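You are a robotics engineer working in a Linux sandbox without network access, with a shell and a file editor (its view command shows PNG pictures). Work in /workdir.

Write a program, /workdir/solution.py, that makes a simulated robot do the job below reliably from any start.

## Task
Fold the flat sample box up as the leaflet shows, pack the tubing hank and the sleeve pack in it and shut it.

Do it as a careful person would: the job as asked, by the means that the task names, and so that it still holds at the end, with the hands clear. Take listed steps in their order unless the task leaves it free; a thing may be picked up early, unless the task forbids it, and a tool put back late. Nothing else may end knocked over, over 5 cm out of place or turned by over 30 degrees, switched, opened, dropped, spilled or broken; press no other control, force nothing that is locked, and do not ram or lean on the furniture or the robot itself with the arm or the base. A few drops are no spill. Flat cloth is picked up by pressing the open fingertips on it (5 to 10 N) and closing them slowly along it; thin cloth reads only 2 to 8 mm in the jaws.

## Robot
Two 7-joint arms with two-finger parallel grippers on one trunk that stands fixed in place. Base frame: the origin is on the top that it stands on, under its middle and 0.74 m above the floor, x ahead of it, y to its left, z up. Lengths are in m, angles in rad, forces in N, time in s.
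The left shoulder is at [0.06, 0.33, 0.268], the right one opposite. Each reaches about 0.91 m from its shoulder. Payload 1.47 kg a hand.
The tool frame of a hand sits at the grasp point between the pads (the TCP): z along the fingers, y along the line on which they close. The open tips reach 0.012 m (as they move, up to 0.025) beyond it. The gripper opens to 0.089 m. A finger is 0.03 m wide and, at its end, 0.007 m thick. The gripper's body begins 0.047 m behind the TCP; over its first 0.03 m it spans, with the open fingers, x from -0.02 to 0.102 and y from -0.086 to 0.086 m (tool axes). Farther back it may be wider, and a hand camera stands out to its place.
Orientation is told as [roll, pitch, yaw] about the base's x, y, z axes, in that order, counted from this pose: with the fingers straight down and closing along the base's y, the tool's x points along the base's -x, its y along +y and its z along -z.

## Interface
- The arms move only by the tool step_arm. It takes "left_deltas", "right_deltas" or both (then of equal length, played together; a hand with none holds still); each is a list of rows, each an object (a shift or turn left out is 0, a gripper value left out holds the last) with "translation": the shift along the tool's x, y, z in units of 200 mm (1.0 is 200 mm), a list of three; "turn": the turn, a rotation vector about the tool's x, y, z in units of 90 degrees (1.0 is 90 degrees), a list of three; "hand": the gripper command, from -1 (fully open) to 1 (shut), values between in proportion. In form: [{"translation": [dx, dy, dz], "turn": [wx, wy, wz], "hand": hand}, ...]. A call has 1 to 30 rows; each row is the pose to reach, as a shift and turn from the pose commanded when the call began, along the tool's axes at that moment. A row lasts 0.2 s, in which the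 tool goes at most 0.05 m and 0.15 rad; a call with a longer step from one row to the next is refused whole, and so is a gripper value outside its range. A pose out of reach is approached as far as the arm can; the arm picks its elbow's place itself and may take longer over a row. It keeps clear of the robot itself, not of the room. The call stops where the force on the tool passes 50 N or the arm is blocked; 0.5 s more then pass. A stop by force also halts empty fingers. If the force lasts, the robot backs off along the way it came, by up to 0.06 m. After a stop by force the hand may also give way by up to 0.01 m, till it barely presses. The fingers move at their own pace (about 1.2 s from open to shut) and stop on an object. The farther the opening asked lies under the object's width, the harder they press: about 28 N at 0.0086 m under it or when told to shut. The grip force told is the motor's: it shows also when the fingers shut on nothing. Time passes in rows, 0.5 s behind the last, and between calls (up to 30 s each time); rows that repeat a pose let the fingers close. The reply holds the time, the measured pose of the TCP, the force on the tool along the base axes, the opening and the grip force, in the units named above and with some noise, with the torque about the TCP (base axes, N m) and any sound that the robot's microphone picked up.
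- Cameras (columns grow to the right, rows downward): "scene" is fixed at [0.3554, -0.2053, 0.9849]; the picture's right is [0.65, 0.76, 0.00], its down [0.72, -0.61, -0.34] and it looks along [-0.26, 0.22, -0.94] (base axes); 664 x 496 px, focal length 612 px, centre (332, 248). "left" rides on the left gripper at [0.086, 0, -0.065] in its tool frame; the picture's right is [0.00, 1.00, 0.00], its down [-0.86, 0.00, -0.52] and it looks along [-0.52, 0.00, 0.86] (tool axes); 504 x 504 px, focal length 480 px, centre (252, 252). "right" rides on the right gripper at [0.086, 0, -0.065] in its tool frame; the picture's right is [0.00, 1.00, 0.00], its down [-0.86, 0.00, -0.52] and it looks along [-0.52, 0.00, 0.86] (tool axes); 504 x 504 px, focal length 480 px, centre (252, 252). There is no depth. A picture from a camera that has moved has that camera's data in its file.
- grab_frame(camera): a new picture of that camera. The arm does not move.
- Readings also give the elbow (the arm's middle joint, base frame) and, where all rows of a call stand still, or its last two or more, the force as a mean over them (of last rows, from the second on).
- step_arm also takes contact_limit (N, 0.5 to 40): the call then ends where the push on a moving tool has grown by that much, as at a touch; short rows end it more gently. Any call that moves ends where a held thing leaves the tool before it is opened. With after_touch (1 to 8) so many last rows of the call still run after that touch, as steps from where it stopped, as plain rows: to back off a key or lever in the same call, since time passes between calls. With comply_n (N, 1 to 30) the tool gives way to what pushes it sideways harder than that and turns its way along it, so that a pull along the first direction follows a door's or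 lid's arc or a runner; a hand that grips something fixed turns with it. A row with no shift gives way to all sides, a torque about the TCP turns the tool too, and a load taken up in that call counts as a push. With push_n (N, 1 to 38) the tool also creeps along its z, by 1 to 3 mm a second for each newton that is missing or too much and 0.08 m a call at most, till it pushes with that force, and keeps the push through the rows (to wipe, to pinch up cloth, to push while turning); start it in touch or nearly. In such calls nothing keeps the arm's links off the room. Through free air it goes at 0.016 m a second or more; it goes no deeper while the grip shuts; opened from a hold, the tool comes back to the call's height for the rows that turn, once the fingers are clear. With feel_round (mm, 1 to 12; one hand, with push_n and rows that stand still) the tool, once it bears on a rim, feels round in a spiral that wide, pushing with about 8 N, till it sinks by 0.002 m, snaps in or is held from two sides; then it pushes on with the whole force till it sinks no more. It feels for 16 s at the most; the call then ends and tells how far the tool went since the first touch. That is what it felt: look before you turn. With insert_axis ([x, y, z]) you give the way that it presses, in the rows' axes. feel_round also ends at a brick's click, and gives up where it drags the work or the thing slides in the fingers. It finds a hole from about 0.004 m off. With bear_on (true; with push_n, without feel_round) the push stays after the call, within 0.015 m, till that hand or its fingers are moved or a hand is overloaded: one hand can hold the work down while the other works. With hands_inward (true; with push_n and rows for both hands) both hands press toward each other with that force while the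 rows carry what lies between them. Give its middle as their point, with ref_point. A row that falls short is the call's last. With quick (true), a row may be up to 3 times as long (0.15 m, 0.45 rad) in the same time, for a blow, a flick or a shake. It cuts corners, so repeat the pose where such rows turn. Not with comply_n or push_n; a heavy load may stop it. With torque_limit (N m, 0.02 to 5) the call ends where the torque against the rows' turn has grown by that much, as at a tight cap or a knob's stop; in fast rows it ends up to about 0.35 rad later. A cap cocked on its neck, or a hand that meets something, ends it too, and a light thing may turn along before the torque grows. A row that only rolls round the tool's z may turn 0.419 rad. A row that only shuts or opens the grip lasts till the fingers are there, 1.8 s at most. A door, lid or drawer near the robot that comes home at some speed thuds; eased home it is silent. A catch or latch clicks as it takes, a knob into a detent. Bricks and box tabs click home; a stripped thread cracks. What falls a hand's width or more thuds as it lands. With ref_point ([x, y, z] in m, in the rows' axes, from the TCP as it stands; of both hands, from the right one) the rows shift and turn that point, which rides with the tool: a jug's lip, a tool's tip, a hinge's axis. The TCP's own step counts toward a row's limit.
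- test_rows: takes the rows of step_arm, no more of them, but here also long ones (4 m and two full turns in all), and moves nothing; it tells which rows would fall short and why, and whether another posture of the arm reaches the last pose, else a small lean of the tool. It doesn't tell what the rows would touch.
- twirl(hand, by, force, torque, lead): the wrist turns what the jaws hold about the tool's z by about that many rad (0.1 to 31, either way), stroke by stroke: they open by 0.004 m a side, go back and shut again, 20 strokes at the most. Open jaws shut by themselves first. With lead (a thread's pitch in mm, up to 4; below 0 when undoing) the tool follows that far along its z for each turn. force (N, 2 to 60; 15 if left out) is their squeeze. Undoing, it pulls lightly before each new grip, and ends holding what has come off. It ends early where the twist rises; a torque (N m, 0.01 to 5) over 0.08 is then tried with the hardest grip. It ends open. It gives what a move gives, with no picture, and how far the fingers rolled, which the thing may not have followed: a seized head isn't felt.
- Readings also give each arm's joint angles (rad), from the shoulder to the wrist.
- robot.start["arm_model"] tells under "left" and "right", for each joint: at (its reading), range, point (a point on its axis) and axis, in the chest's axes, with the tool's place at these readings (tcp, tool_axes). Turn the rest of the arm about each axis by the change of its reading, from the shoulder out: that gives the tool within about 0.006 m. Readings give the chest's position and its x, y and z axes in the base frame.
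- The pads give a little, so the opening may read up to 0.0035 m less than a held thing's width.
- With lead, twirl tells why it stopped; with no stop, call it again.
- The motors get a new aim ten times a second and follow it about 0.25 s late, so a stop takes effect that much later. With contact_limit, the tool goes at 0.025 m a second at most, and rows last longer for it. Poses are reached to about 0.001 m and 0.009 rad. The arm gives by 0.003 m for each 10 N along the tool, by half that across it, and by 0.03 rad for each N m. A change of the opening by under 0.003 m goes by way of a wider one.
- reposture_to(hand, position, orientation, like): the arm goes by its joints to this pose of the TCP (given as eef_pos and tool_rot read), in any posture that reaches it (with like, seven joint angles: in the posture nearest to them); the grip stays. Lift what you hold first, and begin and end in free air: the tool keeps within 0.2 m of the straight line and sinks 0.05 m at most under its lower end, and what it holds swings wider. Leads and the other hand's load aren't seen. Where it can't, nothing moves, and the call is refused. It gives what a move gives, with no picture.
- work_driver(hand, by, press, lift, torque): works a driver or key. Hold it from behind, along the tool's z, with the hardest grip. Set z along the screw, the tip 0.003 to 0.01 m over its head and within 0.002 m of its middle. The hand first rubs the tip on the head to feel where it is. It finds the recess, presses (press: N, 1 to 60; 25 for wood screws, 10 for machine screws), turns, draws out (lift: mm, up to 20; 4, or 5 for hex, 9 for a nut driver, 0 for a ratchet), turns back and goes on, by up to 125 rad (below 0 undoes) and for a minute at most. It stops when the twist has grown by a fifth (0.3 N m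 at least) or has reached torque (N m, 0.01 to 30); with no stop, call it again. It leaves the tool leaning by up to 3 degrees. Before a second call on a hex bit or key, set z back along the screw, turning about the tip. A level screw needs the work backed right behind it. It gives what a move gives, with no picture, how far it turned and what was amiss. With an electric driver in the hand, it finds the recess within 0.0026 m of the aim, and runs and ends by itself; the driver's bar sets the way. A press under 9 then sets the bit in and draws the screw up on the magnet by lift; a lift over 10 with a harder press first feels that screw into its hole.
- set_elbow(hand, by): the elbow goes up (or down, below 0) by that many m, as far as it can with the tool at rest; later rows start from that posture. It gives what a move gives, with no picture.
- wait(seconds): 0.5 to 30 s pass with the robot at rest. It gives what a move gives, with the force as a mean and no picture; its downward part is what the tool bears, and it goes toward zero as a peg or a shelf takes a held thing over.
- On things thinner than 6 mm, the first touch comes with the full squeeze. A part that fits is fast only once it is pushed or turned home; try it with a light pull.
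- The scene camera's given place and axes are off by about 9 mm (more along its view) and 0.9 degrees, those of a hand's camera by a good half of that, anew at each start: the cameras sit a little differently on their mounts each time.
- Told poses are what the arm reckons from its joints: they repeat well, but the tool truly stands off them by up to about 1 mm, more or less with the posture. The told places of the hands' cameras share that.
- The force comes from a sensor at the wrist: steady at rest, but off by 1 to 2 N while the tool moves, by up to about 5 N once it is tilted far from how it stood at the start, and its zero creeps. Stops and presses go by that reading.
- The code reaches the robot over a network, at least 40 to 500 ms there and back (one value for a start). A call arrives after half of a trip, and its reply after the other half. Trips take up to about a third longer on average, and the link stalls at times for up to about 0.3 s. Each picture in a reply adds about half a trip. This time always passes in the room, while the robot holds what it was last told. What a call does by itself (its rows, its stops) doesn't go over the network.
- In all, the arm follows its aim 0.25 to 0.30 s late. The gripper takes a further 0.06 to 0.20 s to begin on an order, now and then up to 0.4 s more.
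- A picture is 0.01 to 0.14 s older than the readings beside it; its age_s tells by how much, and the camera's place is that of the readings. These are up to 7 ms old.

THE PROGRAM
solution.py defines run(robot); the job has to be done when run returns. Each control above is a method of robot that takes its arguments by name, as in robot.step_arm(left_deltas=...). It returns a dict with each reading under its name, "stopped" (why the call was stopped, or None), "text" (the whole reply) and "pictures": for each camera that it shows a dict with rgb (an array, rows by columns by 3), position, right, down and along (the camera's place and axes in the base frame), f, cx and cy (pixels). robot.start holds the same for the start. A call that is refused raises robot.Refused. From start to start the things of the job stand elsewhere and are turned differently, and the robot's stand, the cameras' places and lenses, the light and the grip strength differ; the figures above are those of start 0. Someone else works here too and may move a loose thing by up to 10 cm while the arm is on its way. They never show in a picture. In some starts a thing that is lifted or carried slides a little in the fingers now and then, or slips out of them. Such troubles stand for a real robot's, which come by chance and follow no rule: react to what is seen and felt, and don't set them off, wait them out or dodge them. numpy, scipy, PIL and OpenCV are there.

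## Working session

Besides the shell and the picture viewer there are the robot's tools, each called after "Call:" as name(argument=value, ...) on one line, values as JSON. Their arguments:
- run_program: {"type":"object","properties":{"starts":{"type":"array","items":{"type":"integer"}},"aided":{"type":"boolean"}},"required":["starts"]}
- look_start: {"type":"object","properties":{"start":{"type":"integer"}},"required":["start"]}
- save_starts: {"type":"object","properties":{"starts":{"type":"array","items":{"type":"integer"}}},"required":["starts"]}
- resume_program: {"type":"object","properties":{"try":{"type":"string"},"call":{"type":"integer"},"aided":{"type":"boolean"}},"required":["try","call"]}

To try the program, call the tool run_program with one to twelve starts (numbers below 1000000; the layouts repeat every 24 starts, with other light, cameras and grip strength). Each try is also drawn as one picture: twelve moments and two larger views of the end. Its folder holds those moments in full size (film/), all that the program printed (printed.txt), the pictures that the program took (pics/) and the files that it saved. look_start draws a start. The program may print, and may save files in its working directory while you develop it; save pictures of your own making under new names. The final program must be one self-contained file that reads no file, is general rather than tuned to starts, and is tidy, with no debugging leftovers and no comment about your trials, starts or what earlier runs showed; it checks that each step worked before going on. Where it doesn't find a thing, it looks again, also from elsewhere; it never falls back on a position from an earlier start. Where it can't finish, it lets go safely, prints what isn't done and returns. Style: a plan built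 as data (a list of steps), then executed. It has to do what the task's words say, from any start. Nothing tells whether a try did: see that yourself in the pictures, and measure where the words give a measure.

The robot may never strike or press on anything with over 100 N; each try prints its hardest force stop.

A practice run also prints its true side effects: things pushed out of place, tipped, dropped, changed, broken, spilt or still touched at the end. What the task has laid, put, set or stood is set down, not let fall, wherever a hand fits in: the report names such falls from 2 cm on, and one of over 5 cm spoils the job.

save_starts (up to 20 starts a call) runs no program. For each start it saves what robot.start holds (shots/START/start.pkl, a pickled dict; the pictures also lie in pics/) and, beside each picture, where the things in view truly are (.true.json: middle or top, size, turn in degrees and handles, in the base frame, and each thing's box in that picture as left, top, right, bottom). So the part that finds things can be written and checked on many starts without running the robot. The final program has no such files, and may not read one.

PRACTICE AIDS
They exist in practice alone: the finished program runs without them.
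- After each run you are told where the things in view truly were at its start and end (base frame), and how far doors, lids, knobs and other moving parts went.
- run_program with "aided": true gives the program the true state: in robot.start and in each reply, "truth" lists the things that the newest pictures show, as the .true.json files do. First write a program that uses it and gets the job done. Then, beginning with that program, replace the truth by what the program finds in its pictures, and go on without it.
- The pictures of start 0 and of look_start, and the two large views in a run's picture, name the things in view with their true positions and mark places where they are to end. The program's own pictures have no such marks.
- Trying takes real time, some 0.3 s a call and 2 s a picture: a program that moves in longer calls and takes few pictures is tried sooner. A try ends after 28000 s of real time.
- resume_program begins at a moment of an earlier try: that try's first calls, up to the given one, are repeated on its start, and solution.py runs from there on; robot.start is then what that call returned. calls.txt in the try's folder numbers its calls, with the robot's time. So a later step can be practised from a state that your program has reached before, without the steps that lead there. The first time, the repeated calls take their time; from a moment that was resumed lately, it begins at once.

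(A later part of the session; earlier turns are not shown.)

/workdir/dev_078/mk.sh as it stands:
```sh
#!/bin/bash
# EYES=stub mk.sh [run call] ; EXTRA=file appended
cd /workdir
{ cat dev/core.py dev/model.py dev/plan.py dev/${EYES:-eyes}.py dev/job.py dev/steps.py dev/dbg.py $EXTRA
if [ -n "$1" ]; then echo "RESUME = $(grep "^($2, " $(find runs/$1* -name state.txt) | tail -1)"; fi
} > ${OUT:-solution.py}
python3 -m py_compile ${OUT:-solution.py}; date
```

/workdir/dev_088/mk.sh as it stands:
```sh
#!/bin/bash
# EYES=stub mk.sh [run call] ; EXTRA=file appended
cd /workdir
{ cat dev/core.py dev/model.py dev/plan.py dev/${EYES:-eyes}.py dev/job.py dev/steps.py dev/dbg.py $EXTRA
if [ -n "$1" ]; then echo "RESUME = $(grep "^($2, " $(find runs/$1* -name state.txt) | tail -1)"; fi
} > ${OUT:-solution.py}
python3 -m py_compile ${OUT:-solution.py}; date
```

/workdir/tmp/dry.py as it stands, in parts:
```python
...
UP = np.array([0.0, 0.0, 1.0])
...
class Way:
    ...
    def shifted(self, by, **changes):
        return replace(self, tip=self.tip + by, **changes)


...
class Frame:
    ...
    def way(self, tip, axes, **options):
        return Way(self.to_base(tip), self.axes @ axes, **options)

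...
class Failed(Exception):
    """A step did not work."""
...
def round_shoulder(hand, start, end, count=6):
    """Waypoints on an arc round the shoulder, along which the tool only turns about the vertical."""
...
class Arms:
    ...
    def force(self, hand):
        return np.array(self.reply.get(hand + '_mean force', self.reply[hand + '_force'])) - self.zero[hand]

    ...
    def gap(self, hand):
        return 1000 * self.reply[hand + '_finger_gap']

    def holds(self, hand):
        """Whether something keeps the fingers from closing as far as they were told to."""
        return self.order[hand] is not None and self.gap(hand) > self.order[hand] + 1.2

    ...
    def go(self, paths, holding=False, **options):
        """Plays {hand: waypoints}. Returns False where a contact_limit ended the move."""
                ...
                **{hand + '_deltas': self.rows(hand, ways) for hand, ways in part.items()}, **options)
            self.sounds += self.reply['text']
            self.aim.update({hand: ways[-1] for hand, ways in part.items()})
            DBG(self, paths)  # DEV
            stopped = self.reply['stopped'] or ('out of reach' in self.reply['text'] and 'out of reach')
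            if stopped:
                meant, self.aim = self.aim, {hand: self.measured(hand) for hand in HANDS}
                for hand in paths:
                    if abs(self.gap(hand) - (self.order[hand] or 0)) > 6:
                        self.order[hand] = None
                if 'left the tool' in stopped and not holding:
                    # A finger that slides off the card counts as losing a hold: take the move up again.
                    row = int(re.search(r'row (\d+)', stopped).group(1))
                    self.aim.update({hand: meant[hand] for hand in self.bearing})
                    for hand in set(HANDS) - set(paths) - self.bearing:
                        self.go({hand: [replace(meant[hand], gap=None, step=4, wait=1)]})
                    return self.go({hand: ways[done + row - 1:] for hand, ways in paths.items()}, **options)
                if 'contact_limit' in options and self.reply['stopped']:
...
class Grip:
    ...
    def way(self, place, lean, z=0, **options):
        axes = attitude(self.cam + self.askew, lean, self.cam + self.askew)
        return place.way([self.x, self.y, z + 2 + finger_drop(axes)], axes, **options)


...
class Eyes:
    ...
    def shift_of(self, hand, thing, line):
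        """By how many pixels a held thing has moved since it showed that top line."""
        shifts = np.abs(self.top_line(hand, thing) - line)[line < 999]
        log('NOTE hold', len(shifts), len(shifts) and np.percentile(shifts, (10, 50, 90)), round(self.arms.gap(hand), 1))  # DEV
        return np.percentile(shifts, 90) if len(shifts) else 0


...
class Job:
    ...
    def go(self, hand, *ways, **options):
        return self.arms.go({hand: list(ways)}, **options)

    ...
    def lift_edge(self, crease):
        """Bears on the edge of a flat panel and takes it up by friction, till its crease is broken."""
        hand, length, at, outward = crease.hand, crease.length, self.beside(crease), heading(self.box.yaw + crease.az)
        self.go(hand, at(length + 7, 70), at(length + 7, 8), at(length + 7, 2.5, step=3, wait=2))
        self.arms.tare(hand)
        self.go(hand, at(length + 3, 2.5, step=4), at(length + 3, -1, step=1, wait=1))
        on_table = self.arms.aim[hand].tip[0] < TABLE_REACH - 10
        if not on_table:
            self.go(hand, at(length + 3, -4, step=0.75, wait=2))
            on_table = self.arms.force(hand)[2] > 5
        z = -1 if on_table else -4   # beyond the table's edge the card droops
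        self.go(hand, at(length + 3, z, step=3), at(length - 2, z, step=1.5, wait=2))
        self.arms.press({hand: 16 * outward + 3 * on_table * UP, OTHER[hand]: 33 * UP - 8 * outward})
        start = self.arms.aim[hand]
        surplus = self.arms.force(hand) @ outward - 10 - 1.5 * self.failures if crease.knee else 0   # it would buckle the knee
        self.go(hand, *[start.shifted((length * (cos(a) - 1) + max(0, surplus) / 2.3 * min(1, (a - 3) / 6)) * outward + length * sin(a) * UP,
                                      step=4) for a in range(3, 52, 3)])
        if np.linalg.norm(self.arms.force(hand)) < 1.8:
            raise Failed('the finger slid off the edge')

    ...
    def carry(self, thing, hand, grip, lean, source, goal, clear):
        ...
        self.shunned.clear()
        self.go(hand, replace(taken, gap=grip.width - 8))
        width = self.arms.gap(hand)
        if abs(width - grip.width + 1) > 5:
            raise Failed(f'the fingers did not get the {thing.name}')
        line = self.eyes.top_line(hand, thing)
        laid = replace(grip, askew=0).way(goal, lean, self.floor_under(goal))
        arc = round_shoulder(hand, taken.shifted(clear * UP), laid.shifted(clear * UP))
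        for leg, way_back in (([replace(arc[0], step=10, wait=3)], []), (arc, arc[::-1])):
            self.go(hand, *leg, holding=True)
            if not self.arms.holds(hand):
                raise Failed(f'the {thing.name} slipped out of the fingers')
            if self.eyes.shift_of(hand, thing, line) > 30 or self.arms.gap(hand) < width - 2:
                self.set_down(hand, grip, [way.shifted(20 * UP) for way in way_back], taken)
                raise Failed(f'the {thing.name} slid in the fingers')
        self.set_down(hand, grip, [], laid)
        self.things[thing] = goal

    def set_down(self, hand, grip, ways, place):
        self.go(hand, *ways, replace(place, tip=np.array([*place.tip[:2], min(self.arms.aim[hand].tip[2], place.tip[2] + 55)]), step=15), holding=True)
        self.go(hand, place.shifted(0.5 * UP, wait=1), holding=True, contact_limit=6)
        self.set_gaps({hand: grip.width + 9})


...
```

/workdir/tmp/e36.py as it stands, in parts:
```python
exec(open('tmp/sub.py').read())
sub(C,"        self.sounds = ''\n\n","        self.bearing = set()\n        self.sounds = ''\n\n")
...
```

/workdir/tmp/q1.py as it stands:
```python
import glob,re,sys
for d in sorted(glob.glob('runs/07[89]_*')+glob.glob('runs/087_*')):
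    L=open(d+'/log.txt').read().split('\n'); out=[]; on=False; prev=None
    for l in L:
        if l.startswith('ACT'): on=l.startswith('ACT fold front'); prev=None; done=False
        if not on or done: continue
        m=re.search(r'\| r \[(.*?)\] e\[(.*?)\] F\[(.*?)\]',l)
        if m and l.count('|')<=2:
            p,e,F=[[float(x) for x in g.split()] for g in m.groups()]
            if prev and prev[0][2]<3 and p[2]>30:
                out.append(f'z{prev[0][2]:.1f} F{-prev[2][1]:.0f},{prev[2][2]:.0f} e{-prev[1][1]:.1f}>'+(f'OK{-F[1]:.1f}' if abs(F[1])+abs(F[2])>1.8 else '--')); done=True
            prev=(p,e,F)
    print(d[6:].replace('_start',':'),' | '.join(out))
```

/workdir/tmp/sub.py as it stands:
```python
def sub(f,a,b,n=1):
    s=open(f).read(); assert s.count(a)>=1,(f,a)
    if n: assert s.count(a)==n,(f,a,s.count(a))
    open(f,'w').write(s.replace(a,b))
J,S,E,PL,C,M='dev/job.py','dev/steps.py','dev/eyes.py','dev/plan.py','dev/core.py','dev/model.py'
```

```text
truly, at the end (base frame, m): flat sample box middle [0.208, -0.058, 0.002], turned 0.0 degrees; flat sample box inside top [0.208, -0.056, 0.003], turned 0.0 degrees; flat sample box wall top middle [0.207, -0.119, 0.041], turned to 89.5 degrees (shut 90.0, open 0.0); flat sample box lid middle [0.208, -0.051, 0.04], turned to 93.6 degrees (shut 90.0, open 0.0); flat sample box right lid wing middle [0.284, -0.054, 0.026], turned to 93.0 degrees (shut 90.0, open 0.0); flat sample box lid flap middle [0.207, -0.111, 0.025], turned to 85.6 degrees (shut 90.0, open 0.0); flat sample box front wall middle [0.207, -0.123, 0.021], turned to 89.2 degrees (shut 90.0, open 0.0); flat sample box inner wall middle [0.207, -0.115, 0.021], turned to 89.5 degrees (shut 90.0, open 0.0); flat sample box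 right side middle [0.288, -0.058, 0.021], turned to 91.8 degrees (shut 90.0, open 0.0); flat sample box back wall middle [0.208, 0.007, 0.021], turned to 86.8 degrees (shut 90.0, open 0.0); flat sample box left lid wing middle [0.131, -0.053, 0.026], turned to 92.3 degrees (shut 90.0, open 0.0); flat sample box left side middle [0.126, -0.058, 0.021], turned to 90.3 degrees (shut 90.0, open 0.0); yellow probe sleeve middle [0.252, 0.449, 0.007], turned -90.0 degrees
truly, parts that move: flat sample box inner wall turns from 90 (shut) to 0 (open) degrees: 0 at the start, -1.1 to 102.6 on the way, 89.5 at the end; flat sample box wall top turns from 90 (shut) to 0 (open) degrees: -0 at the start, -0.7 to 99 on the way, 89.5 at the end; flat sample box right front ear turns from 90 (shut) to 0 (open) degrees: -0 at the start, -74.1 to 144.5 on the way, 89.5 at the end; flat sample box front wall turns from 90 (shut) to 0 (open) degrees: -0 at the start, -0 to 91.1 on the way, 89.2 at the end; flat sample box left front ear turns from 90 (shut) to 0 (open) degrees: -0 at the start, -74.7 to 144.9 on the way, 89.5 at the end; flat sample box right side turns from 90 (shut) to 0 (open) degrees: 0 at the start, -0.1 to 159.1 on the way, 91.8 at the end; flat sample box right back ear turns from 90 (shut) to 0 (open) degrees: 0 at the start, -74.1 to 113.9 on the way, 89.4 at the end; flat sample box left side turns from 90 (shut) to 0 (open) degrees: 0 at the start, 0 to 159.2 on the way, 90.3 at the end
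fold: the finger slid off the edge
roll_in: the inner wall did not go down
pack: the tubing hank slid in the fingers
The box is folded, packed and shut.

start 55: the program ran to its end; ended at 1153 s after 536 calls; force stops 0; side effects: none; picture: runs/089_start55/film.png
truly, at the start (base frame, m): flat sample box middle [0.161, -0.041, 0.002], turned 82.0 degrees; tubing hank middle [0.185, -0.272, 0.009], turned -148.0 degrees; flat sample box inside top [0.159, -0.041, 0.003], turned 82.0 degrees; sleeve pack middle [0.218, 0.22, 0.013], turned 33.0 degrees; flat sample box right front ear middle [0.26, 0.046, 0.002], turned to -0.0 degrees (shut 90.0, open 0.0); flat sample box inner wall middle [0.289, -0.06, 0.002], turned to 0.0 degrees (shut 90.0, open 0.0); flat sample box wall top middle [0.267, -0.057, 0.002], turned to -0.0 degrees (shut 90.0, open 0.0); flat sample box front wall middle [0.244, -0.053, 0.002], turned to -0.0 degrees (shut 90.0, open 0.0); flat sample box right side middle [0.176, 0.059, 0.002], turned to 0.0 degrees (shut 90.0, open 0.0); flat sample box left front ear middle [0.23, -0.153, 0.002], turned to -0.0 degrees (shut 90.0, open 0.0)
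truly, at the end (base frame, m): flat sample box middle [0.205, -0.059, 0.002], turned -2.0 degrees; flat sample box inside top [0.205, -0.057, 0.003], turned -2.0 degrees; flat sample box wall top middle [0.203, -0.12, 0.041], turned to 88.3 degrees (shut 90.0, open 0.0); flat sample box lid middle [0.205, -0.052, 0.04], turned to 93.5 degrees (shut 90.0, open 0.0); flat sample box right lid wing middle [0.282, -0.057, 0.026], turned to 90.5 degrees (shut 90.0, open 0.0); flat sample box lid flap middle [0.203, -0.112, 0.025], turned to 85.4 degrees (shut 90.0, open 0.0); flat sample box right side middle [0.286, -0.062, 0.021], turned to 92.0 degrees (shut 90.0, open 0.0); flat sample box inner wall middle [0.203, -0.116, 0.022], turned to 90.9 degrees (shut 90.0, open 0.0); flat sample box front wall middle [0.203, -0.123, 0.021], turned to 89.2 degrees (shut 90.0, open 0.0); flat sample box back wall middle [0.207, 0.006, 0.021], turned to 86.8 degrees (shut 90.0, open 0.0); flat sample box left lid wing middle [0.129, -0.052, 0.026], turned to 92.9 degrees (shut 90.0, open 0.0); flat sample box left side middle [0.123, -0.057, 0.021], turned to 90.2 degrees (shut 90.0, open 0.0); yellow probe sleeve middle [0.252, 0.449, 0.007], turned -90.0 degrees
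truly, parts that move: flat sample box right front ear turns from 90 (shut) to 0 (open) degrees: -0 at the start, -75.2 to 145.2 on the way, 89.5 at the end; flat sample box inner wall turns from 90 (shut) to 0 (open) degrees: 0 at the start, -1.3 to 107.4 on the way, 90.9 at the end; flat sample box wall top turns from 90 (shut) to 0 (open) degrees: -0 at the start, -0.6 to 98.5 on the way, 88.3 at the end; flat sample box front wall turns from 90 (shut) to 0 (open) degrees: -0 at the start, -0.1 to 90.8 on the way, 89.2 at the end; flat sample box right side turns from 90 (shut) to 0 (open) degrees: 0 at the start, -0.1 to 159.4 on the way, 92 at the end; flat sample box left front ear turns from 90 (shut) to 0 (open) degrees: -0 at the start, -72.4 to 146 on the way, 89.5 at the end; flat sample box right back ear turns from 90 (shut) to 0 (open) degrees: 0 at the start, -75.2 to 118.2 on the way, 89.4 at the end; flat sample box left side turns from 90 (shut) to 0 (open) degrees: 0 at the start, 0 to 158.5 on the way, 90.2 at the end
fold: the finger slid off the edge
fold: the finger slid off the edge
fold: the finger slid off the edge
pack: the tubing hank slid in the fingers
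The box is folded, packed and shut.

start 58: the program ran to its end; ended at 1108 s after 487 calls; force stops 0; side effects: none; picture: runs/089_start58/film.png
truly, at the start (base frame, m): flat sample box middle [0.175, -0.083, 0.002], turned 82.0 degrees; tubing hank middle [0.257, -0.316, 0.009], turned 44.0 degrees; flat sample box inside top [0.174, -0.083, 0.003], turned 82.0 degrees; sleeve pack middle [0.023, 0.104, 0.013], turned -99.0 degrees; flat sample box inner wall middle [0.303, -0.101, 0.002], turned to 0.0 degrees (shut 90.0, open 0.0); flat sample box right front ear middle [0.274, 0.005, 0.002], turned to -0.0 degrees (shut 90.0, open 0.0); flat sample box wall top middle [0.281, -0.098, 0.002], turned to -0.0 degrees (shut 90.0, open 0.0); flat sample box front wall middle [0.258, -0.095, 0.002], turned to -0.0 degrees (shut 90.0, open 0.0); flat sample box right side middle [0.19, 0.017, 0.002], turned to 0.0 degrees (shut 90.0, open 0.0); flat sample box left front ear middle [0.245, -0.195, 0.002], turned to -0.0 degrees (shut 90.0, open 0.0); flat sample box left side middle [0.161, -0.183, 0.002], turned to 0.0 degrees (shut 90.0, open 0.0); flat sample box right back ear middle [0.108, 0.029, 0.002], turned to 0.0 degrees (shut 90.0, open 0.0); flat sample box back wall middle [0.092, -0.071, 0.002], turned to -0.0 degrees (shut 90.0, open 0.0); flat sample box left back ear middle [0.079, -0.171, 0.002], turned to 0.0 degrees (shut 90.0, open 0.0)
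truly, at the end (base frame, m): flat sample box middle [0.205, -0.057, 0.002], turned -1.0 degrees; flat sample box inside top [0.206, -0.056, 0.003], turned -1.0 degrees; flat sample box wall top middle [0.204, -0.118, 0.041], turned to 88.5 degrees (shut 90.0, open 0.0); flat sample box lid middle [0.206, -0.05, 0.04], turned to 93.4 degrees (shut 90.0, open 0.0); flat sample box right lid wing middle [0.282, -0.054, 0.026], turned to 91.4 degrees (shut 90.0, open 0.0); flat sample box lid flap middle [0.204, -0.11, 0.025], turned to 85.5 degrees (shut 90.0, open 0.0); flat sample box right side middle [0.286, -0.059, 0.021], turned to 92.0 degrees (shut 90.0, open 0.0); flat sample box inner wall middle [0.204, -0.115, 0.022], turned to 90.7 degrees (shut 90.0, open 0.0); flat sample box front wall middle [0.204, -0.122, 0.021], turned to 89.2 degrees (shut 90.0, open 0.0); flat sample box back wall middle [0.207, 0.008, 0.021], turned to 86.7 degrees (shut 90.0, open 0.0); flat sample box left lid wing middle [0.129, -0.051, 0.026], turned to 93.6 degrees (shut 90.0, open 0.0); flat sample box left side middle [0.124, -0.056, 0.021], turned to 90.2 degrees (shut 90.0, open 0.0); yellow probe sleeve middle [0.252, 0.399, 0.007], turned -90.0 degrees; blue probe sleeve middle [0.3, 0.426, 0.007], turned -90.0 degrees; green probe sleeve middle [0.156, 0.406, 0.007], turned -90.0 degrees; red probe sleeve middle [0.204, 0.434, 0.007], turned -90.0 degrees
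truly, parts that move: flat sample box inner wall turns from 90 (shut) to 0 (open) degrees: 0 at the start, -0.5 to 108.6 on the way, 90.7 at the end; flat sample box right front ear turns from 90 (shut) to 0 (open) degrees: -0 at the start, -73.7 to 147.3 on the way, 89.5 at the end; flat sample box wall top turns from 90 (shut) to 0 (open) degrees: -0 at the start, -0.5 to 98.7 on the way, 88.5 at the end; flat sample box front wall turns from 90 (shut) to 0 (open) degrees: -0 at the start, -0 to 90.9 on the way, 89.2 at the end; flat sample box right side turns from 90 (shut) to 0 (open) degrees: 0 at the start, -0.1 to 158.9 on the way, 92 at the end; flat sample box left front ear turns from 90 (shut) to 0 (open) degrees: -0 at the start, -72.8 to 139.3 on the way, 89.5 at the end; flat sample box left side turns from 90 (shut) to 0 (open) degrees: 0 at the start, 0 to 158.6 on the way, 90.2 at the end; flat sample box right back ear turns from 90 (shut) to 0 (open) degrees: 0 at the start, -73.7 to 115.4 on the way, 89.4 at the end
fold: the finger slid off the edge
The box is folded, packed and shut.

start 61: the program ran to its end; ended at 1094 s after 504 calls; force stops 0; side effects: none; picture: runs/089_start61/film.png
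truly, at the start (base frame, m): flat sample box middle [0.25, -0.114, 0.002], turned 101.0 degrees; tubing hank middle [0.22, -0.376, 0.009], turned -145.0 degrees; flat sample box inside top [0.248, -0.114, 0.003], turned 101.0 degrees; sleeve pack middle [0.188, 0.091, 0.013], turned -36.0 degrees; flat sample box inner wall middle [0.377, -0.09, 0.002], turned to 0.0 degrees (shut 90.0, open 0.0); flat sample box wall top middle [0.355, -0.095, 0.002], turned to -0.0 degrees (shut 90.0, open 0.0); flat sample box front wall middle [0.332, -0.099, 0.002], turned to -0.0 degrees (shut 90.0, open 0.0); flat sample box left front ear middle [0.352, -0.198, 0.002], turned to -0.0 degrees (shut 90.0, open 0.0); flat sample box right front ear middle [0.315, 0.001, 0.002], turned to -0.0 degrees (shut 90.0, open 0.0); flat sample box left side middle [0.269, -0.214, 0.002], turned to 0.0 degrees (shut 90.0, open 0.0); flat sample box right side middle [0.232, -0.015, 0.002], turned to 0.0 degrees (shut 90.0, open 0.0); flat sample box back wall middle [0.168, -0.129, 0.002], turned to -0.0 degrees (shut 90.0, open 0.0); flat sample box left back ear middle [0.187, -0.228, 0.002], turned to 0.0 degrees (shut 90.0, open 0.0); flat sample box right back ear middle [0.15, -0.03, 0.002], turned to 0.0 degrees (shut 90.0, open 0.0); flat sample box lid middle [0.091, -0.144, 0.002], turned to -0.0 degrees (shut 90.0, open 0.0); flat sample box left lid wing middle [0.105, -0.234, 0.002], turned to 0.0 degrees (shut 90.0, open 0.0)
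truly, at the end (base frame, m): flat sample box middle [0.205, -0.059, 0.002], turned -1.0 degrees; flat sample box inside top [0.205, -0.057, 0.003], turned -1.0 degrees; flat sample box wall top middle [0.205, -0.12, 0.04], turned to 92.4 degrees (shut 90.0, open 0.0); flat sample box lid middle [0.205, -0.052, 0.04], turned to 93.4 degrees (shut 90.0, open 0.0); flat sample box right lid wing middle [0.282, -0.055, 0.026], turned to 91.4 degrees (shut 90.0, open 0.0); flat sample box lid flap middle [0.205, -0.112, 0.025], turned to 85.7 degrees (shut 90.0, open 0.0); flat sample box right side middle [0.286, -0.06, 0.021], turned to 92.0 degrees (shut 90.0, open 0.0); flat sample box front wall middle [0.205, -0.123, 0.021], turned to 89.2 degrees (shut 90.0, open 0.0); flat sample box inner wall middle [0.205, -0.116, 0.021], turned to 86.6 degrees (shut 90.0, open 0.0); flat sample box back wall middle [0.206, 0.006, 0.021], turned to 86.7 degrees (shut 90.0, open 0.0); flat sample box left lid wing middle [0.129, -0.053, 0.026], turned to 93.2 degrees (shut 90.0, open 0.0); flat sample box left side middle [0.124, -0.058, 0.021], turned to 90.3 degrees (shut 90.0, open 0.0); yellow probe sleeve middle [0.302, 0.399, 0.007], turned -90.0 degrees; green probe sleeve middle [0.206, 0.406, 0.007], turned -90.0 degrees; red probe sleeve middle [0.254, 0.434, 0.007], turned -90.0 degrees
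truly, parts that move: flat sample box inner wall turns from 90 (shut) to 0 (open) degrees: 0 at the start, -0.7 to 103.1 on the way, 86.6 at the end; flat sample box wall top turns from 90 (shut) to 0 (open) degrees: -0 at the start, -0.9 to 99.1 on the way, 92.4 at the end; flat sample box front wall turns from 90 (shut) to 0 (open) degrees: -0 at the start, -0 to 91.2 on the way, 89.2 at the end; flat sample box left front ear turns from 90 (shut) to 0 (open) degrees: -0 at the start, -74.1 to 146.8 on the way, 89.5 at the end; flat sample box right front ear turns from 90 (shut) to 0 (open) degrees: -0 at the start, -75.1 to 147.6 on the way, 89.5 at the end; flat sample box left side turns from 90 (shut) to 0 (open) degrees: 0 at the start, 0 to 159.1 on the way, 90.3 at the end; flat sample box right side turns from 90 (shut) to 0 (open) degrees: 0 at the start, -0.1 to 159.3 on the way, 92 at the end; flat sample box back wall turns from 90 (shut) to 0 (open) degrees: -0 at the start, -0.2 to 90.7 on the way, 86.7 at the end
fold: the finger slid off the edge
roll_in: the inner wall did not go down
The box is folded, packed and shut.

start 66: the program ran to its end; ended at 1162 s after 564 calls; force stops 0; side effects: none; picture: runs/089_start66/film.png
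truly, at the start (base frame, m): flat sample box middle [0.15, 0.052, 0.002], turned -95.0 degrees; tubing hank middle [0.245, 0.287, 0.009], turned 144.0 degrees; flat sample box inside top [0.151, 0.052, 0.003], turned -95.0 degrees; sleeve pack middle [0.313, -0.115, 0.013], turned -118.0 degrees; leaflet middle [0.509, 0.149, 0.133], turned -85.0 degrees; flat sample box lid flap middle [0.385, 0.029, 0.002], turned to 0.0 degrees (shut 90.0, open 0.0); flat sample box right lid wing middle [0.305, -0.055, 0.002], turned to 0.0 degrees (shut 90.0, open 0.0); flat sample box lid middle [0.311, 0.036, 0.002], turned to -0.0 degrees (shut 90.0, open 0.0); flat sample box left lid wing middle [0.322, 0.127, 0.002], turned to 0.0 degrees (shut 90.0, open 0.0); flat sample box right back ear middle [0.223, -0.056, 0.002], turned to 0.0 degrees (shut 90.0, open 0.0); flat sample box back wall middle [0.233, 0.044, 0.002], turned to -0.0 degrees (shut 90.0, open 0.0); flat sample box left back ear middle [0.242, 0.144, 0.002], turned to 0.0 degrees (shut 90.0, open 0.0); flat sample box right side middle [0.14, -0.049, 0.002], turned to 0.0 degrees (shut 90.0, open 0.0)
truly, at the end (base frame, m): flat sample box middle [0.206, -0.059, 0.002], turned -1.0 degrees; flat sample box inside top [0.206, -0.057, 0.003], turned -1.0 degrees; flat sample box wall top middle [0.206, -0.12, 0.041], turned to 86.2 degrees (shut 90.0, open 0.0); flat sample box lid middle [0.206, -0.051, 0.041], turned to 92.6 degrees (shut 90.0, open 0.0); flat sample box lid flap middle [0.206, -0.111, 0.027], turned to 86.5 degrees (shut 90.0, open 0.0); flat sample box right lid wing middle [0.283, -0.055, 0.027], turned to 92.3 degrees (shut 90.0, open 0.0); flat sample box inner wall middle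 [0.206, -0.116, 0.022], turned to 92.7 degrees (shut 90.0, open 0.0); flat sample box right side middle [0.288, -0.06, 0.021], turned to 90.8 degrees (shut 90.0, open 0.0); flat sample box front wall middle [0.206, -0.123, 0.021], turned to 89.2 degrees (shut 90.0, open 0.0); flat sample box back wall middle [0.207, 0.007, 0.021], turned to 86.7 degrees (shut 90.0, open 0.0); leaflet middle [0.509, 0.149, 0.133], turned -85.0 degrees; flat sample box left lid wing middle [0.13, -0.053, 0.027], turned to 92.0 degrees (shut 90.0, open 0.0); flat sample box left side middle [0.125, -0.058, 0.021], turned to 90.0 degrees (shut 90.0, open 0.0)
truly, parts that move: flat sample box lid flap turns from 90 (shut) to 0 (open) degrees: 0 at the start, 0 to 113.2 on the way, 86.5 at the end; flat sample box right lid wing turns from 90 (shut) to 0 (open) degrees: 0 at the start, -0.1 to 170.8 on the way, 92.3 at the end; flat sample box lid turns from 90 (shut) to 0 (open) degrees: -0 at the start, -0.2 to 92.6 on the way, 92.6 at the end; flat sample box left lid wing turns from 90 (shut) to 0 (open) degrees: 0 at the start, 0 to 169.6 on the way, 92 at the end; flat sample box right back ear turns from 90 (shut) to 0 (open) degrees: 0 at the start, -73.2 to 116.7 on the way, 89.3 at the end; flat sample box back wall turns from 90 (shut) to 0 (open) degrees: -0 at the start, -0.2 to 90.7 on the way, 86.7 at the end; flat sample box left back ear turns from 90 (shut) to 0 (open) degrees: 0 at the start, -74.7 to 116.1 on the way, 89.3 at the end; flat sample box right side turns from 90 (shut) to 0 (open) degrees: 0 at the start, -0.1 to 158.8 on the way, 90.8 at the end
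fold: the finger slid off the edge
The box is folded, packed and shut.

start 70: the program ran to its end; ended at 1053 s after 507 calls; force stops 0; side effects: none; picture: runs/089_start70/film.png
truly, at the start (base frame, m): flat sample box middle [0.197, -0.075, 0.002], turned 112.0 degrees; tubing hank middle [0.193, -0.325, 0.009], turned 28.0 degrees; flat sample box inside top [0.196, -0.076, 0.003], turned 112.0 degrees; sleeve pack middle [0.093, 0.141, 0.013], turned -77.0 degrees; flat sample box inner wall middle [0.317, -0.027, 0.002], turned to 0.0 degrees (shut 90.0, open 0.0); flat sample box wall top middle [0.296, -0.035, 0.002], turned to -0.0 degrees (shut 90.0, open 0.0); flat sample box left front ear middle [0.314, -0.137, 0.002], turned to -0.0 degrees (shut 90.0, open 0.0); flat sample box front wall middle [0.275, -0.044, 0.002], turned to -0.0 degrees (shut 90.0, open 0.0); flat sample box right front ear middle [0.238, 0.05, 0.002], turned to -0.0 degrees (shut 90.0, open 0.0); flat sample box left side middle [0.235, -0.169, 0.002], turned to 0.0 degrees (shut 90.0, open 0.0); flat sample box right side middle [0.159, 0.019, 0.002], turned to 0.0 degrees (shut 90.0, open 0.0)
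truly, at the end (base frame, m): flat sample box middle [0.206, -0.058, 0.002], turned -1.0 degrees; flat sample box inside top [0.206, -0.056, 0.003], turned -1.0 degrees; flat sample box wall top middle [0.205, -0.119, 0.041], turned to 89.0 degrees (shut 90.0, open 0.0); flat sample box lid middle [0.206, -0.051, 0.041], turned to 92.6 degrees (shut 90.0, open 0.0); flat sample box lid flap middle [0.205, -0.111, 0.027], turned to 86.2 degrees (shut 90.0, open 0.0); flat sample box right lid wing middle [0.283, -0.055, 0.027], turned to 90.6 degrees (shut 90.0, open 0.0); flat sample box right side middle [0.287, -0.059, 0.021], turned to 92.0 degrees (shut 90.0, open 0.0); flat sample box inner wall middle [0.205, -0.115, 0.021], turned to 90.2 degrees (shut 90.0, open 0.0); flat sample box front wall middle [0.205, -0.122, 0.021], turned to 89.2 degrees (shut 90.0, open 0.0); flat sample box back wall middle [0.207, 0.007, 0.021], turned to 86.7 degrees (shut 90.0, open 0.0); flat sample box left lid wing middle [0.13, -0.052, 0.027], turned to 91.9 degrees (shut 90.0, open 0.0); flat sample box left side middle [0.125, -0.056, 0.021], turned to 90.3 degrees (shut 90.0, open 0.0); yellow probe sleeve middle [0.302, 0.399, 0.007], turned -90.0 degrees; green probe sleeve middle [0.206, 0.406, 0.007], turned -90.0 degrees; red probe sleeve middle [0.254, 0.434, 0.007], turned -90.0 degrees; blue probe sleeve middle [0.35, 0.426, 0.007], turned -90.0 degrees
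truly, parts that move: flat sample box inner wall turns from 90 (shut) to 0 (open) degrees: 0 at the start, -0.9 to 107.3 on the way, 90.2 at the end; flat sample box wall top turns from 90 (shut) to 0 (open) degrees: -0 at the start, -0 to 99 on the way, 89 at the end; flat sample box left front ear turns from 90 (shut) to 0 (open) degrees: -0 at the start, -73.9 to 147.7 on the way, 89.5 at the end; flat sample box front wall turns from 90 (shut) to 0 (open) degrees: -0 at the start, -0 to 91.2 on the way, 89.2 at the end; flat sample box right front ear turns from 90 (shut) to 0 (open) degrees: -0 at the start, -76.2 to 144.3 on the way, 89.5 at the end; flat sample box left side turns from 90 (shut) to 0 (open) degrees: 0 at the start, 0 to 159 on the way, 90.3 at the end; flat sample box right side turns from 90 (shut) to 0 (open) degrees: 0 at the start, -0.1 to 159.7 on the way, 92 at the end; flat sample box left back ear turns from 90 (shut) to 0 (open) degrees: 0 at the start, -73.9 to 116.3 on the way, 89.3 at the end
fold: the finger slid off the edge
roll_in: the inner wall did not go down
The box is folded, packed and shut.
```

```bash
cd /workdir; bash dev/sum.sh > tmp/sum89.txt; grep -o "start[0-9]* \|fofrwa#[0-9]* [^|]*\|roin#[0-9]* [^|]*" tmp/sum89.txt | sed -E 's/#[0-9]+//g; s/NOTE //g; s/fold the finger slid off the edge/SLID/g; s/roll_in the inner wall did not go down/JAM/g; s/fofrwa/f/; s/roin/r/; s/ +/ /g' | tr '\n' '|' | sed 's/start/\n/g'; python3 - <<'P'
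import re
s=open('/workdir/tmp/q1.py').read().replace("glob.glob('runs/07[89]_*')+glob.glob('runs/087_*')","glob.glob('runs/089_start[65][95]')")
exec(s)
P
```

```text
48 |f SLID (-0,2,-0) |f FW52WT39 |r FW89IW93WT86 |
49 |f SLID |f FW52WT37 |r JAM IW15WT54 |r FW89IW92WT87 |
50 |f FW52WT39 |r JAM IW14WT54(-0,-2,0) |r FW89IW88WT91 |
53 |f SLID |f FW52WT39 |r JAM IW20WT54(1,-2,-0) |r FW89IW90WT89 |
55 |f SLID |f SLID |f SLID WT3 |f FW52WT38 |r FW89IW94WT85 |
56 |f SLID |f FW52WT38 |r FW89IW91WT88 |
58 |f SLID |f FW52WT38 |r FW89IW91WT88 |
61 |f SLID |f FW52WT38 |r JAM IW19WT54 |r FW89IW85WT94 |
62 |f SLID |f FW52WT38 |r FW89IW92WT87 |
66 |f SLID |f FW52RFE85RS87WT38 |r FW89IW92RFE90RS90WT86 |
69 |f SLID |f SLID FW5WT5 |f SLID FW17 |f FW52WT39 |r JAM IW23WT54(1,-2,-0) |r FW89IW88WT91 |
70 |f SLID |f FW52LS89WT37 |r JAM IW22WT54 |r FW89IW91WT88 |89:55 z-0.2 F16,5 e6.9>-- | z-0.3 F16,4 e6.3>-- | z-0.1 F14,2 e6.2>-- | z-0.2 F15,5 e6.2>OK4.0
89:69 z0.2 F14,4 e6.3>-- | z0.4 F13,4 e6.4>-- | z0.8 F16,2 e6.8>OK2.1
```

```bash
cd /workdir && cat > tmp/e37.py <<'P'
exec(open('tmp/sub.py').read())
sub(J,"""        surplus = self.arms.force(hand) @ outward - 10 - 1.5 * self.failures if crease.knee else 0   # it would buckle the knee
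""","""        bearable = 13 if self.failures else 11.5   # a harder push would buckle a knee
        surplus = self.arms.force(hand) @ outward - bearable if crease.knee else 0
""")
sub(J,"""        for leg, way_back in (([replace(arc[0], step=10, wait=3)], []), (arc, arc[::-1])):
            self.go(hand, *leg, holding=True)
            if not self.arms.holds(hand):
                raise Failed(f'the {thing.name} slipped out of the fingers')
            if self.eyes.shift_of(hand, thing, line) > 30 or self.arms.gap(hand) < width - 2:
                self.set_down(hand, grip, [way.shifted(20 * UP) for way in way_back], taken)
                raise Failed(f'the {thing.name} slid in the fingers')
""","""        try:
            for leg in ([replace(arc[0], step=10, wait=3)], arc):
                self.go(hand, *leg, holding=True)
                if not self.arms.holds(hand):
                    raise Failed(f'the {thing.name} slipped out of the fingers')
                if self.eyes.shift_of(hand, thing, line) > 30 or self.arms.gap(hand) < width - 2:
                    raise Failed(f'the {thing.name} slid in the fingers')
        except Failed:
            if self.arms.holds(hand):
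                way_back = round_shoulder(hand, self.arms.aim[hand], arc[0]) if leg is arc else []
                self.set_down(hand, grip, [way.shifted(20 * UP) for way in way_back], taken)
            raise
""")
sub(C,"if abs(self.gap(hand) - (self.order[hand] or 0)) > 6:\n","if not holding and abs(self.gap(hand) - (self.order[hand] or 0)) > 6:   # a stop halts empty fingers\n")
P
python3 tmp/e37.py; grep -n "def press\|def tare" dev/fake.py; sed -i 's/^\(\s*\)def press(s/\1def bear(s,h): pass\n\1def press(s/' dev/fake.py; OUT=tmp/dry.py bash dev/mk.sh; python3 dev/fake.py 3 2>&1 | tail -1; grep -h -A1 "NOTE hold" runs/089_start{48,53,55}/log.txt | grep -B1 -A0 "NOTE hold" | grep hold | cut -c1-60 | tr '\n' ';'; echo; grep -h "FIND" runs/089_start55/log.txt | cut -c1-100
```

```text
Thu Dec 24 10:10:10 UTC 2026
AttributeError: 'Arms' object has no attribute 'zero'
NOTE hold 348 [0. 1. 1.] 70.0;NOTE hold 348 [0.  0.  2.3] 70.0;NOTE hold 310 [  5.  22. 143.] 17.1;NOTE hold 314 [0. 1. 2.] 19.9;NOTE hold 314 [0. 1. 6.] 19.9;NOTE hold 339 [0. 1. 2.] 70.0;NOTE hold 339 [0. 0. 2.] 70.0;NOTE hold 371 [0. 1. 1.] 70.1;NOTE hold 371 [0. 0. 2.] 70.1;NOTE hold 300 [ 5.  21.  56.1] 17.3;NOTE hold 295 [1. 2. 5.] 19.9;NOTE hold 295 [0. 1. 3.] 19.9;NOTE hold 383 [0. 1. 2.] 70.1;NOTE hold 383 [0. 0. 1.] 70.1;NOTE hold 364 [0. 0. 1.] 70.0;NOTE hold 364 [0. 1. 1.] 70.0;NOTE hold 281 [ 3.  7. 55.] 18.4;NOTE hold 286 [0. 1. 2.] 20.8;NOTE hold 286 [0. 1. 3.] 20.8;NOTE hold 358 [0. 1. 1.] 70.0;NOTE hold 358 [0. 0. 2.] 70.0;
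   FIND tubing hank [ 184.5 -273.6   -2.6] (185, -272, 9, -148.0, 0) 
   FIND sleeve pack [217.1 219.2  33.4] (218, 220, 13, 33.0, 0) 
   FIND sleeve pack [218.  219.5  33.5] (218, 220, 13, 33.0, 0) 
   FIND sleeve pack [217.7 219.4  33.6] (218, 220, 13, 33.0, 0) 
   FIND sleeve pack [268.  308.9 120. ] (255, 305, 13, 90.0, 0) 
   FIND tubing hank [ 184.1 -273.6    1. ] (185, -272, 9, -148.0, 0) 
   FIND tubing hank [ 184.4 -274.2    1. ] (185, -272, 9, -148.0, 0) 
   FIND tubing hank [ 193.7 -276.3   -3.6] (193, -275, 9, -136.0, 0) 
   FIND tubing hank [ 192.  -275.9   -2.4] (193, -275, 9, -136.0, 0) 
   FIND tubing hank [ 192.3 -276.4   -1.2] (193, -275, 9, -136.0, 0) 
   FIND tubing hank [182.1 -61.   -4.9] (182, -60, 12, 140.0, 0) 
   FIND sleeve pack [254.7 304.8  89.9] (255, 305, 13, 90.0, 0) 
   FIND sleeve pack [255.5 305.6  89.7] (255, 305, 13, 90.0, 0) 
   FIND sleeve pack [248.9 -57.6  89. ] (250, -59, 16, -90.0, 0) 
```

```bash
cd /workdir && cat dev/final.sh && bash dev/final.sh && wc -l solution.py && sed -n 1,260p solution.py
```

```text
#!/bin/bash
# builds the tidy single file
cd /workdir
cat dev/head.py dev/core.py dev/model.py dev/plan.py dev/eyes.py dev/job.py dev/steps.py | grep -v '# DEV' | sed "s/robot.start.get('arm_model') or MODELS/robot.start['arm_model']/" > ${OUT:-solution.py}
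python3 -m py_compile ${OUT:-solution.py}; python3 -m pyflakes ${OUT:-solution.py} 2>/dev/null; wc -l ${OUT:-solution.py}; date
1361 solution.py
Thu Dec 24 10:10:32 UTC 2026
1361 solution.py
"""Folds the flat sample box, packs the tubing hank and the sleeve pack in it and shuts it.

PLAN, at the end, lists the steps. After each the hands' cameras check the box against a model of its
panels, and a step that has not worked is done again.
"""
import contextlib
import itertools
import math
import re
from dataclasses import dataclass, field, replace

import cv2
import numpy as np
from scipy.spatial import cKDTree
from scipy.spatial.transform import Rotation

# ---------------------------------------------------------------- geometry (mm, degrees)

DOWN = np.diag([-1.0, 1.0, -1.0])   # tool axes with the fingers straight down
TIP = 24.5                          # the shut fingertips, beyond the TCP
WRIST = 271                         # the wrist, behind them
SHOULDER = {'left': np.array([60.0, 330, 268]), 'right': np.array([60.0, -330, 268])}
FULL_GAP = 88.7
UP = np.array([0.0, 0.0, 1.0])
HANDS = ('left', 'right')
OTHER = {'left': 'right', 'right': 'left'}
JOINT_GIVE = 1.3                    # mrad per newton metre
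TOOL_GIVE = np.diag([0.1, 0.18, 0.22])   # mm per newton


def sin(a):
    return math.sin(math.radians(a))


def cos(a):
    return math.cos(math.radians(a))


def wrap(a):
    return (a + 180) % 360 - 180


def azimuth(v):
    return math.degrees(math.atan2(v[1], v[0]))


def heading(az):
    return np.array([cos(az), sin(az), 0.0])


def turn(axis, a):
    return Rotation.from_euler(axis, a, degrees=True).as_matrix()


def rotvec(matrix):
    return Rotation.from_matrix(matrix).as_rotvec()


def attitude(cam, lean=0, to=0):
    """Tool axes: the camera's side faces azimuth cam, then the wrist leans toward azimuth to."""
    return turn('z', to) @ turn('y', lean) @ turn('z', cam + 180 - to) @ DOWN


@dataclass(frozen=True)
class Way:
    """A waypoint of the shut fingertips; step is the travel per row, wait the rows spent there."""
    tip: np.ndarray
    axes: np.ndarray
    step: float = 40
    gap: float = None
    wait: int = 0

    def shifted(self, by, **changes):
        return replace(self, tip=self.tip + by, **changes)


@dataclass(frozen=True)
class Frame:
    """A place on the table."""
    x: float = 0
    y: float = 0
    yaw: float = 0

    @property
    def axes(self):
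        return turn('z', self.yaw)

    def to_base(self, p):
        return np.asarray(p, float) @ self.axes.T + [self.x, self.y, 0]

    def to_local(self, p):
        return (np.asarray(p, float) - [self.x, self.y, 0]) @ self.axes

    def moved(self, x=0, y=0, yaw=0):
        return Frame(*self.to_base([x, y, 0])[:2], self.yaw + yaw)

    def way(self, tip, axes, **options):
        return Way(self.to_base(tip), self.axes @ axes, **options)

    def toward(self, goal, share):
        return Frame(self.x + share * (goal.x - self.x), self.y + share * (goal.y - self.y),
                     self.yaw + share * wrap(goal.yaw - self.yaw))

    def near(self, other, mm, degrees=180):
        return math.hypot(self.x - other.x, self.y - other.y) <= mm and abs(wrap(self.yaw - other.yaw)) <= degrees


class Failed(Exception):
    """A step did not work."""


# ---------------------------------------------------------------- where the hands can go

COLUMNS = [(0, 0, 47, 0, 90), (0, 0, 22, 0, 900), (42, 0, 32, 85, 120), (-50, 0, 36, 85, 135),   # x, y, radius, foot, top
           (60, 330, 64, 0, 560), (60, -330, 64, 0, 560)]


def shortening(gap):
    """How far the open fingertips stay behind the shut ones."""
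    return 54.3 - math.sqrt(55 ** 2 - (gap / 2 - 9) ** 2)


def hand_balls(way, gap):
    """The middles and radii of balls that enclose the hand."""
    balls = np.array([(x, s * y, z, r) for s in (1, -1) for x, y, z, r in (
        *[(x, gap / 2 + 4, z, 9) for x in (-8, 8) for z in (-8, -24)],
        (0, gap / 2 + 8, -44, 17), (0, 33 + 0.38 * gap, -78, 22), (0, 20, -135, 40))]
        + [(84, 0, -104, 27), (-42, 0, -122, 26), (0, 0, -200, 46), (0, 0, -WRIST, 50)])
    return way.tip + balls[:, :3] @ way.axes.T, balls[:, 3]


def apart(one, other):
    """The room between two hands in these poses."""
    (places, radii), (others, other_radii) = hand_balls(one, 0), hand_balls(other, 0)
    return (np.linalg.norm(places[:, None] - others, axis=2) - radii[:, None] - other_radii).min()


def leeway(hand, way, gap=0):
    """Roughly how many mm a pose lies inside what the arm can do and clear of the robot's own parts and the table."""
    wrist = way.tip - WRIST * way.axes[:, 2]
    reach = wrist - SHOULDER[hand]
    forearm = reach - 297 * UP
    places, radii = hand_balls(way, gap)
    arm = np.linspace(SHOULDER[hand], wrist, 12)
    slack = [np.linalg.norm(reach) - 203, 640 - np.linalg.norm(reach), np.hypot(arm[:, 0], arm[:, 1]).min() - 105,
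             2 * (160 - abs(wrap(azimuth(reach) - azimuth(way.axes[:, 0])))),
             4 * (math.degrees(math.acos(forearm @ way.axes[:, 2] / np.linalg.norm(forearm))) - 14),
             3 * (places[:, 2] - radii - 4)[radii > 20].min()]
    for x, y, radius, foot, top in COLUMNS:
        aside = np.hypot(places[:, 0] - x, places[:, 1] - y) - radius
        beyond = np.maximum(np.maximum(foot - places[:, 2], places[:, 2] - top), 0)
        slack.append((np.hypot(np.maximum(aside, 0), beyond) - radii).min())
    return min(slack)


def round_shoulder(hand, start, end, count=6):
    """Waypoints on an arc round the shoulder, along which the tool only turns about the vertical."""
    a, b = (start.tip - SHOULDER[hand]), (end.tip - SHOULDER[hand])
    sweep = wrap(azimuth(b) - azimuth(a))
    spin = sweep + wrap(azimuth(end.axes[:, 0]) - azimuth(b)) - wrap(azimuth(start.axes[:, 0]) - azimuth(a))
    return [Way(SHOULDER[hand] + heading(azimuth(a) + t * sweep) * ((1 - t) * np.hypot(*a[:2]) + t * np.hypot(*b[:2]))
                + UP * ((1 - t) * a[2] + t * b[2]), turn('z', t * spin) @ start.axes, step=25)
            for t in np.linspace(0, 1, count + 1)]


# ---------------------------------------------------------------- the arms

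class Arms:
    """Plays waypoints on the robot and keeps track of what it was last told."""

    def __init__(self, robot):
        self.robot = robot
        self.reply = robot.start
        self.models = robot.start['arm_model']
        self.aim = {hand: self.measured(hand) for hand in HANDS}
        self.zero = {hand: np.zeros(3) for hand in HANDS}
        self.order = dict.fromkeys(HANDS)
        self.bearing = set()
        self.sounds = ''

    def measured(self, hand):
        axes = Rotation.from_euler('xyz', self.reply[hand + '_tool_rot']).as_matrix() @ DOWN
        return Way(1000 * np.array(self.reply[hand + '_eef_pos']) + TIP * axes[:, 2], axes)

    def force(self, hand):
        return np.array(self.reply.get(hand + '_mean force', self.reply[hand + '_force'])) - self.zero[hand]

    def tare(self, hand):
        self.zero[hand] = self.zero[hand] + self.force(hand)

    def gap(self, hand):
        return 1000 * self.reply[hand + '_finger_gap']

    def holds(self, hand):
        """Whether something keeps the fingers from closing as far as they were told to."""
        return self.order[hand] is not None and self.gap(hand) > self.order[hand] + 1.2

    @staticmethod
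    def between(start, ways):
        """One waypoint per row."""
        out = []
        for way in ways:
            spin = rotvec(start.axes.T @ way.axes)
            count = max(1, math.ceil(np.linalg.norm(way.tip - start.tip) / way.step),
                        math.ceil(np.linalg.norm(spin) / 0.14))
            for k in range(1, count + 1):
                axes = start.axes @ Rotation.from_rotvec(spin * k / count).as_matrix()
                out.append(Way(start.tip + (way.tip - start.tip) * k / count, axes, gap=way.gap))
            out += [out[-1]] * way.wait
            start = way
        return out

    def rows(self, hand, ways):
        start, out = self.aim[hand], []
        for way in ways:
            shift = way.tip - TIP * way.axes[:, 2] - start.tip + TIP * start.axes[:, 2]
            out.append({'translation': (start.axes.T @ shift / 200).tolist(),
                        'turn': (rotvec(start.axes.T @ way.axes) / (math.pi / 2)).tolist()})
            if way.gap not in (None, self.order[hand]):   # the same order again would open the fingers for a moment
                self.order[hand] = way.gap
                out[-1]['hand'] = float(np.clip(1 - 2 * way.gap / FULL_GAP, -1, 1))
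        return out

    def go(self, paths, holding=False, **options):
        """Plays {hand: waypoints}. Returns False where a contact_limit ended the move."""
        paths = {hand: self.between(self.aim[hand], ways) for hand, ways in paths.items()}
        count = max(map(len, paths.values()))
        paths = {hand: ways + ways[-1:] * (count - len(ways)) for hand, ways in paths.items()}
        done = 0
        self.bearing -= set(paths)
        while done < count:
            part = {hand: ways[done:done + 30] for hand, ways in paths.items()}
            self.reply = self.robot.step_arm(
                **{hand + '_deltas': self.rows(hand, ways) for hand, ways in part.items()}, **options)
            self.sounds += self.reply['text']
            self.aim.update({hand: ways[-1] for hand, ways in part.items()})
            stopped = self.reply['stopped'] or ('out of reach' in self.reply['text'] and 'out of reach')
            if stopped:
                meant, self.aim = self.aim, {hand: self.measured(hand) for hand in HANDS}
                for hand in paths:
                    if not holding and abs(self.gap(hand) - (self.order[hand] or 0)) > 6:   # a stop halts empty fingers
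                        self.order[hand] = None
                if 'left the tool' in stopped and not holding:
                    # A finger that slides off the card counts as losing a hold: take the move up again.
                    row = int(re.search(r'row (\d+)', stopped).group(1))
                    self.aim.update({hand: meant[hand] for hand in self.bearing})
                    for hand in set(HANDS) - set(paths) - self.bearing:
                        self.go({hand: [replace(meant[hand], gap=None, step=4, wait=1)]})
                    return self.go({hand: ways[done + row - 1:] for hand, ways in paths.items()}, **options)
                if 'contact_limit' in options and self.reply['stopped']:
                    return False
                raise Failed('a move fell short: ' + stopped)
            done += 30
        return True

    def swing(self, hand, way):
        """Goes there by the joints, through free air, and ends with the elbow up and the wrist unflipped."""
        side = 1 if hand == 'right' else -1
        reach = way.tip - WRIST * way.axes[:, 2] - SHOULDER[hand]
        facing, camera = azimuth(reach), azimuth(way.axes[:, 0])
```

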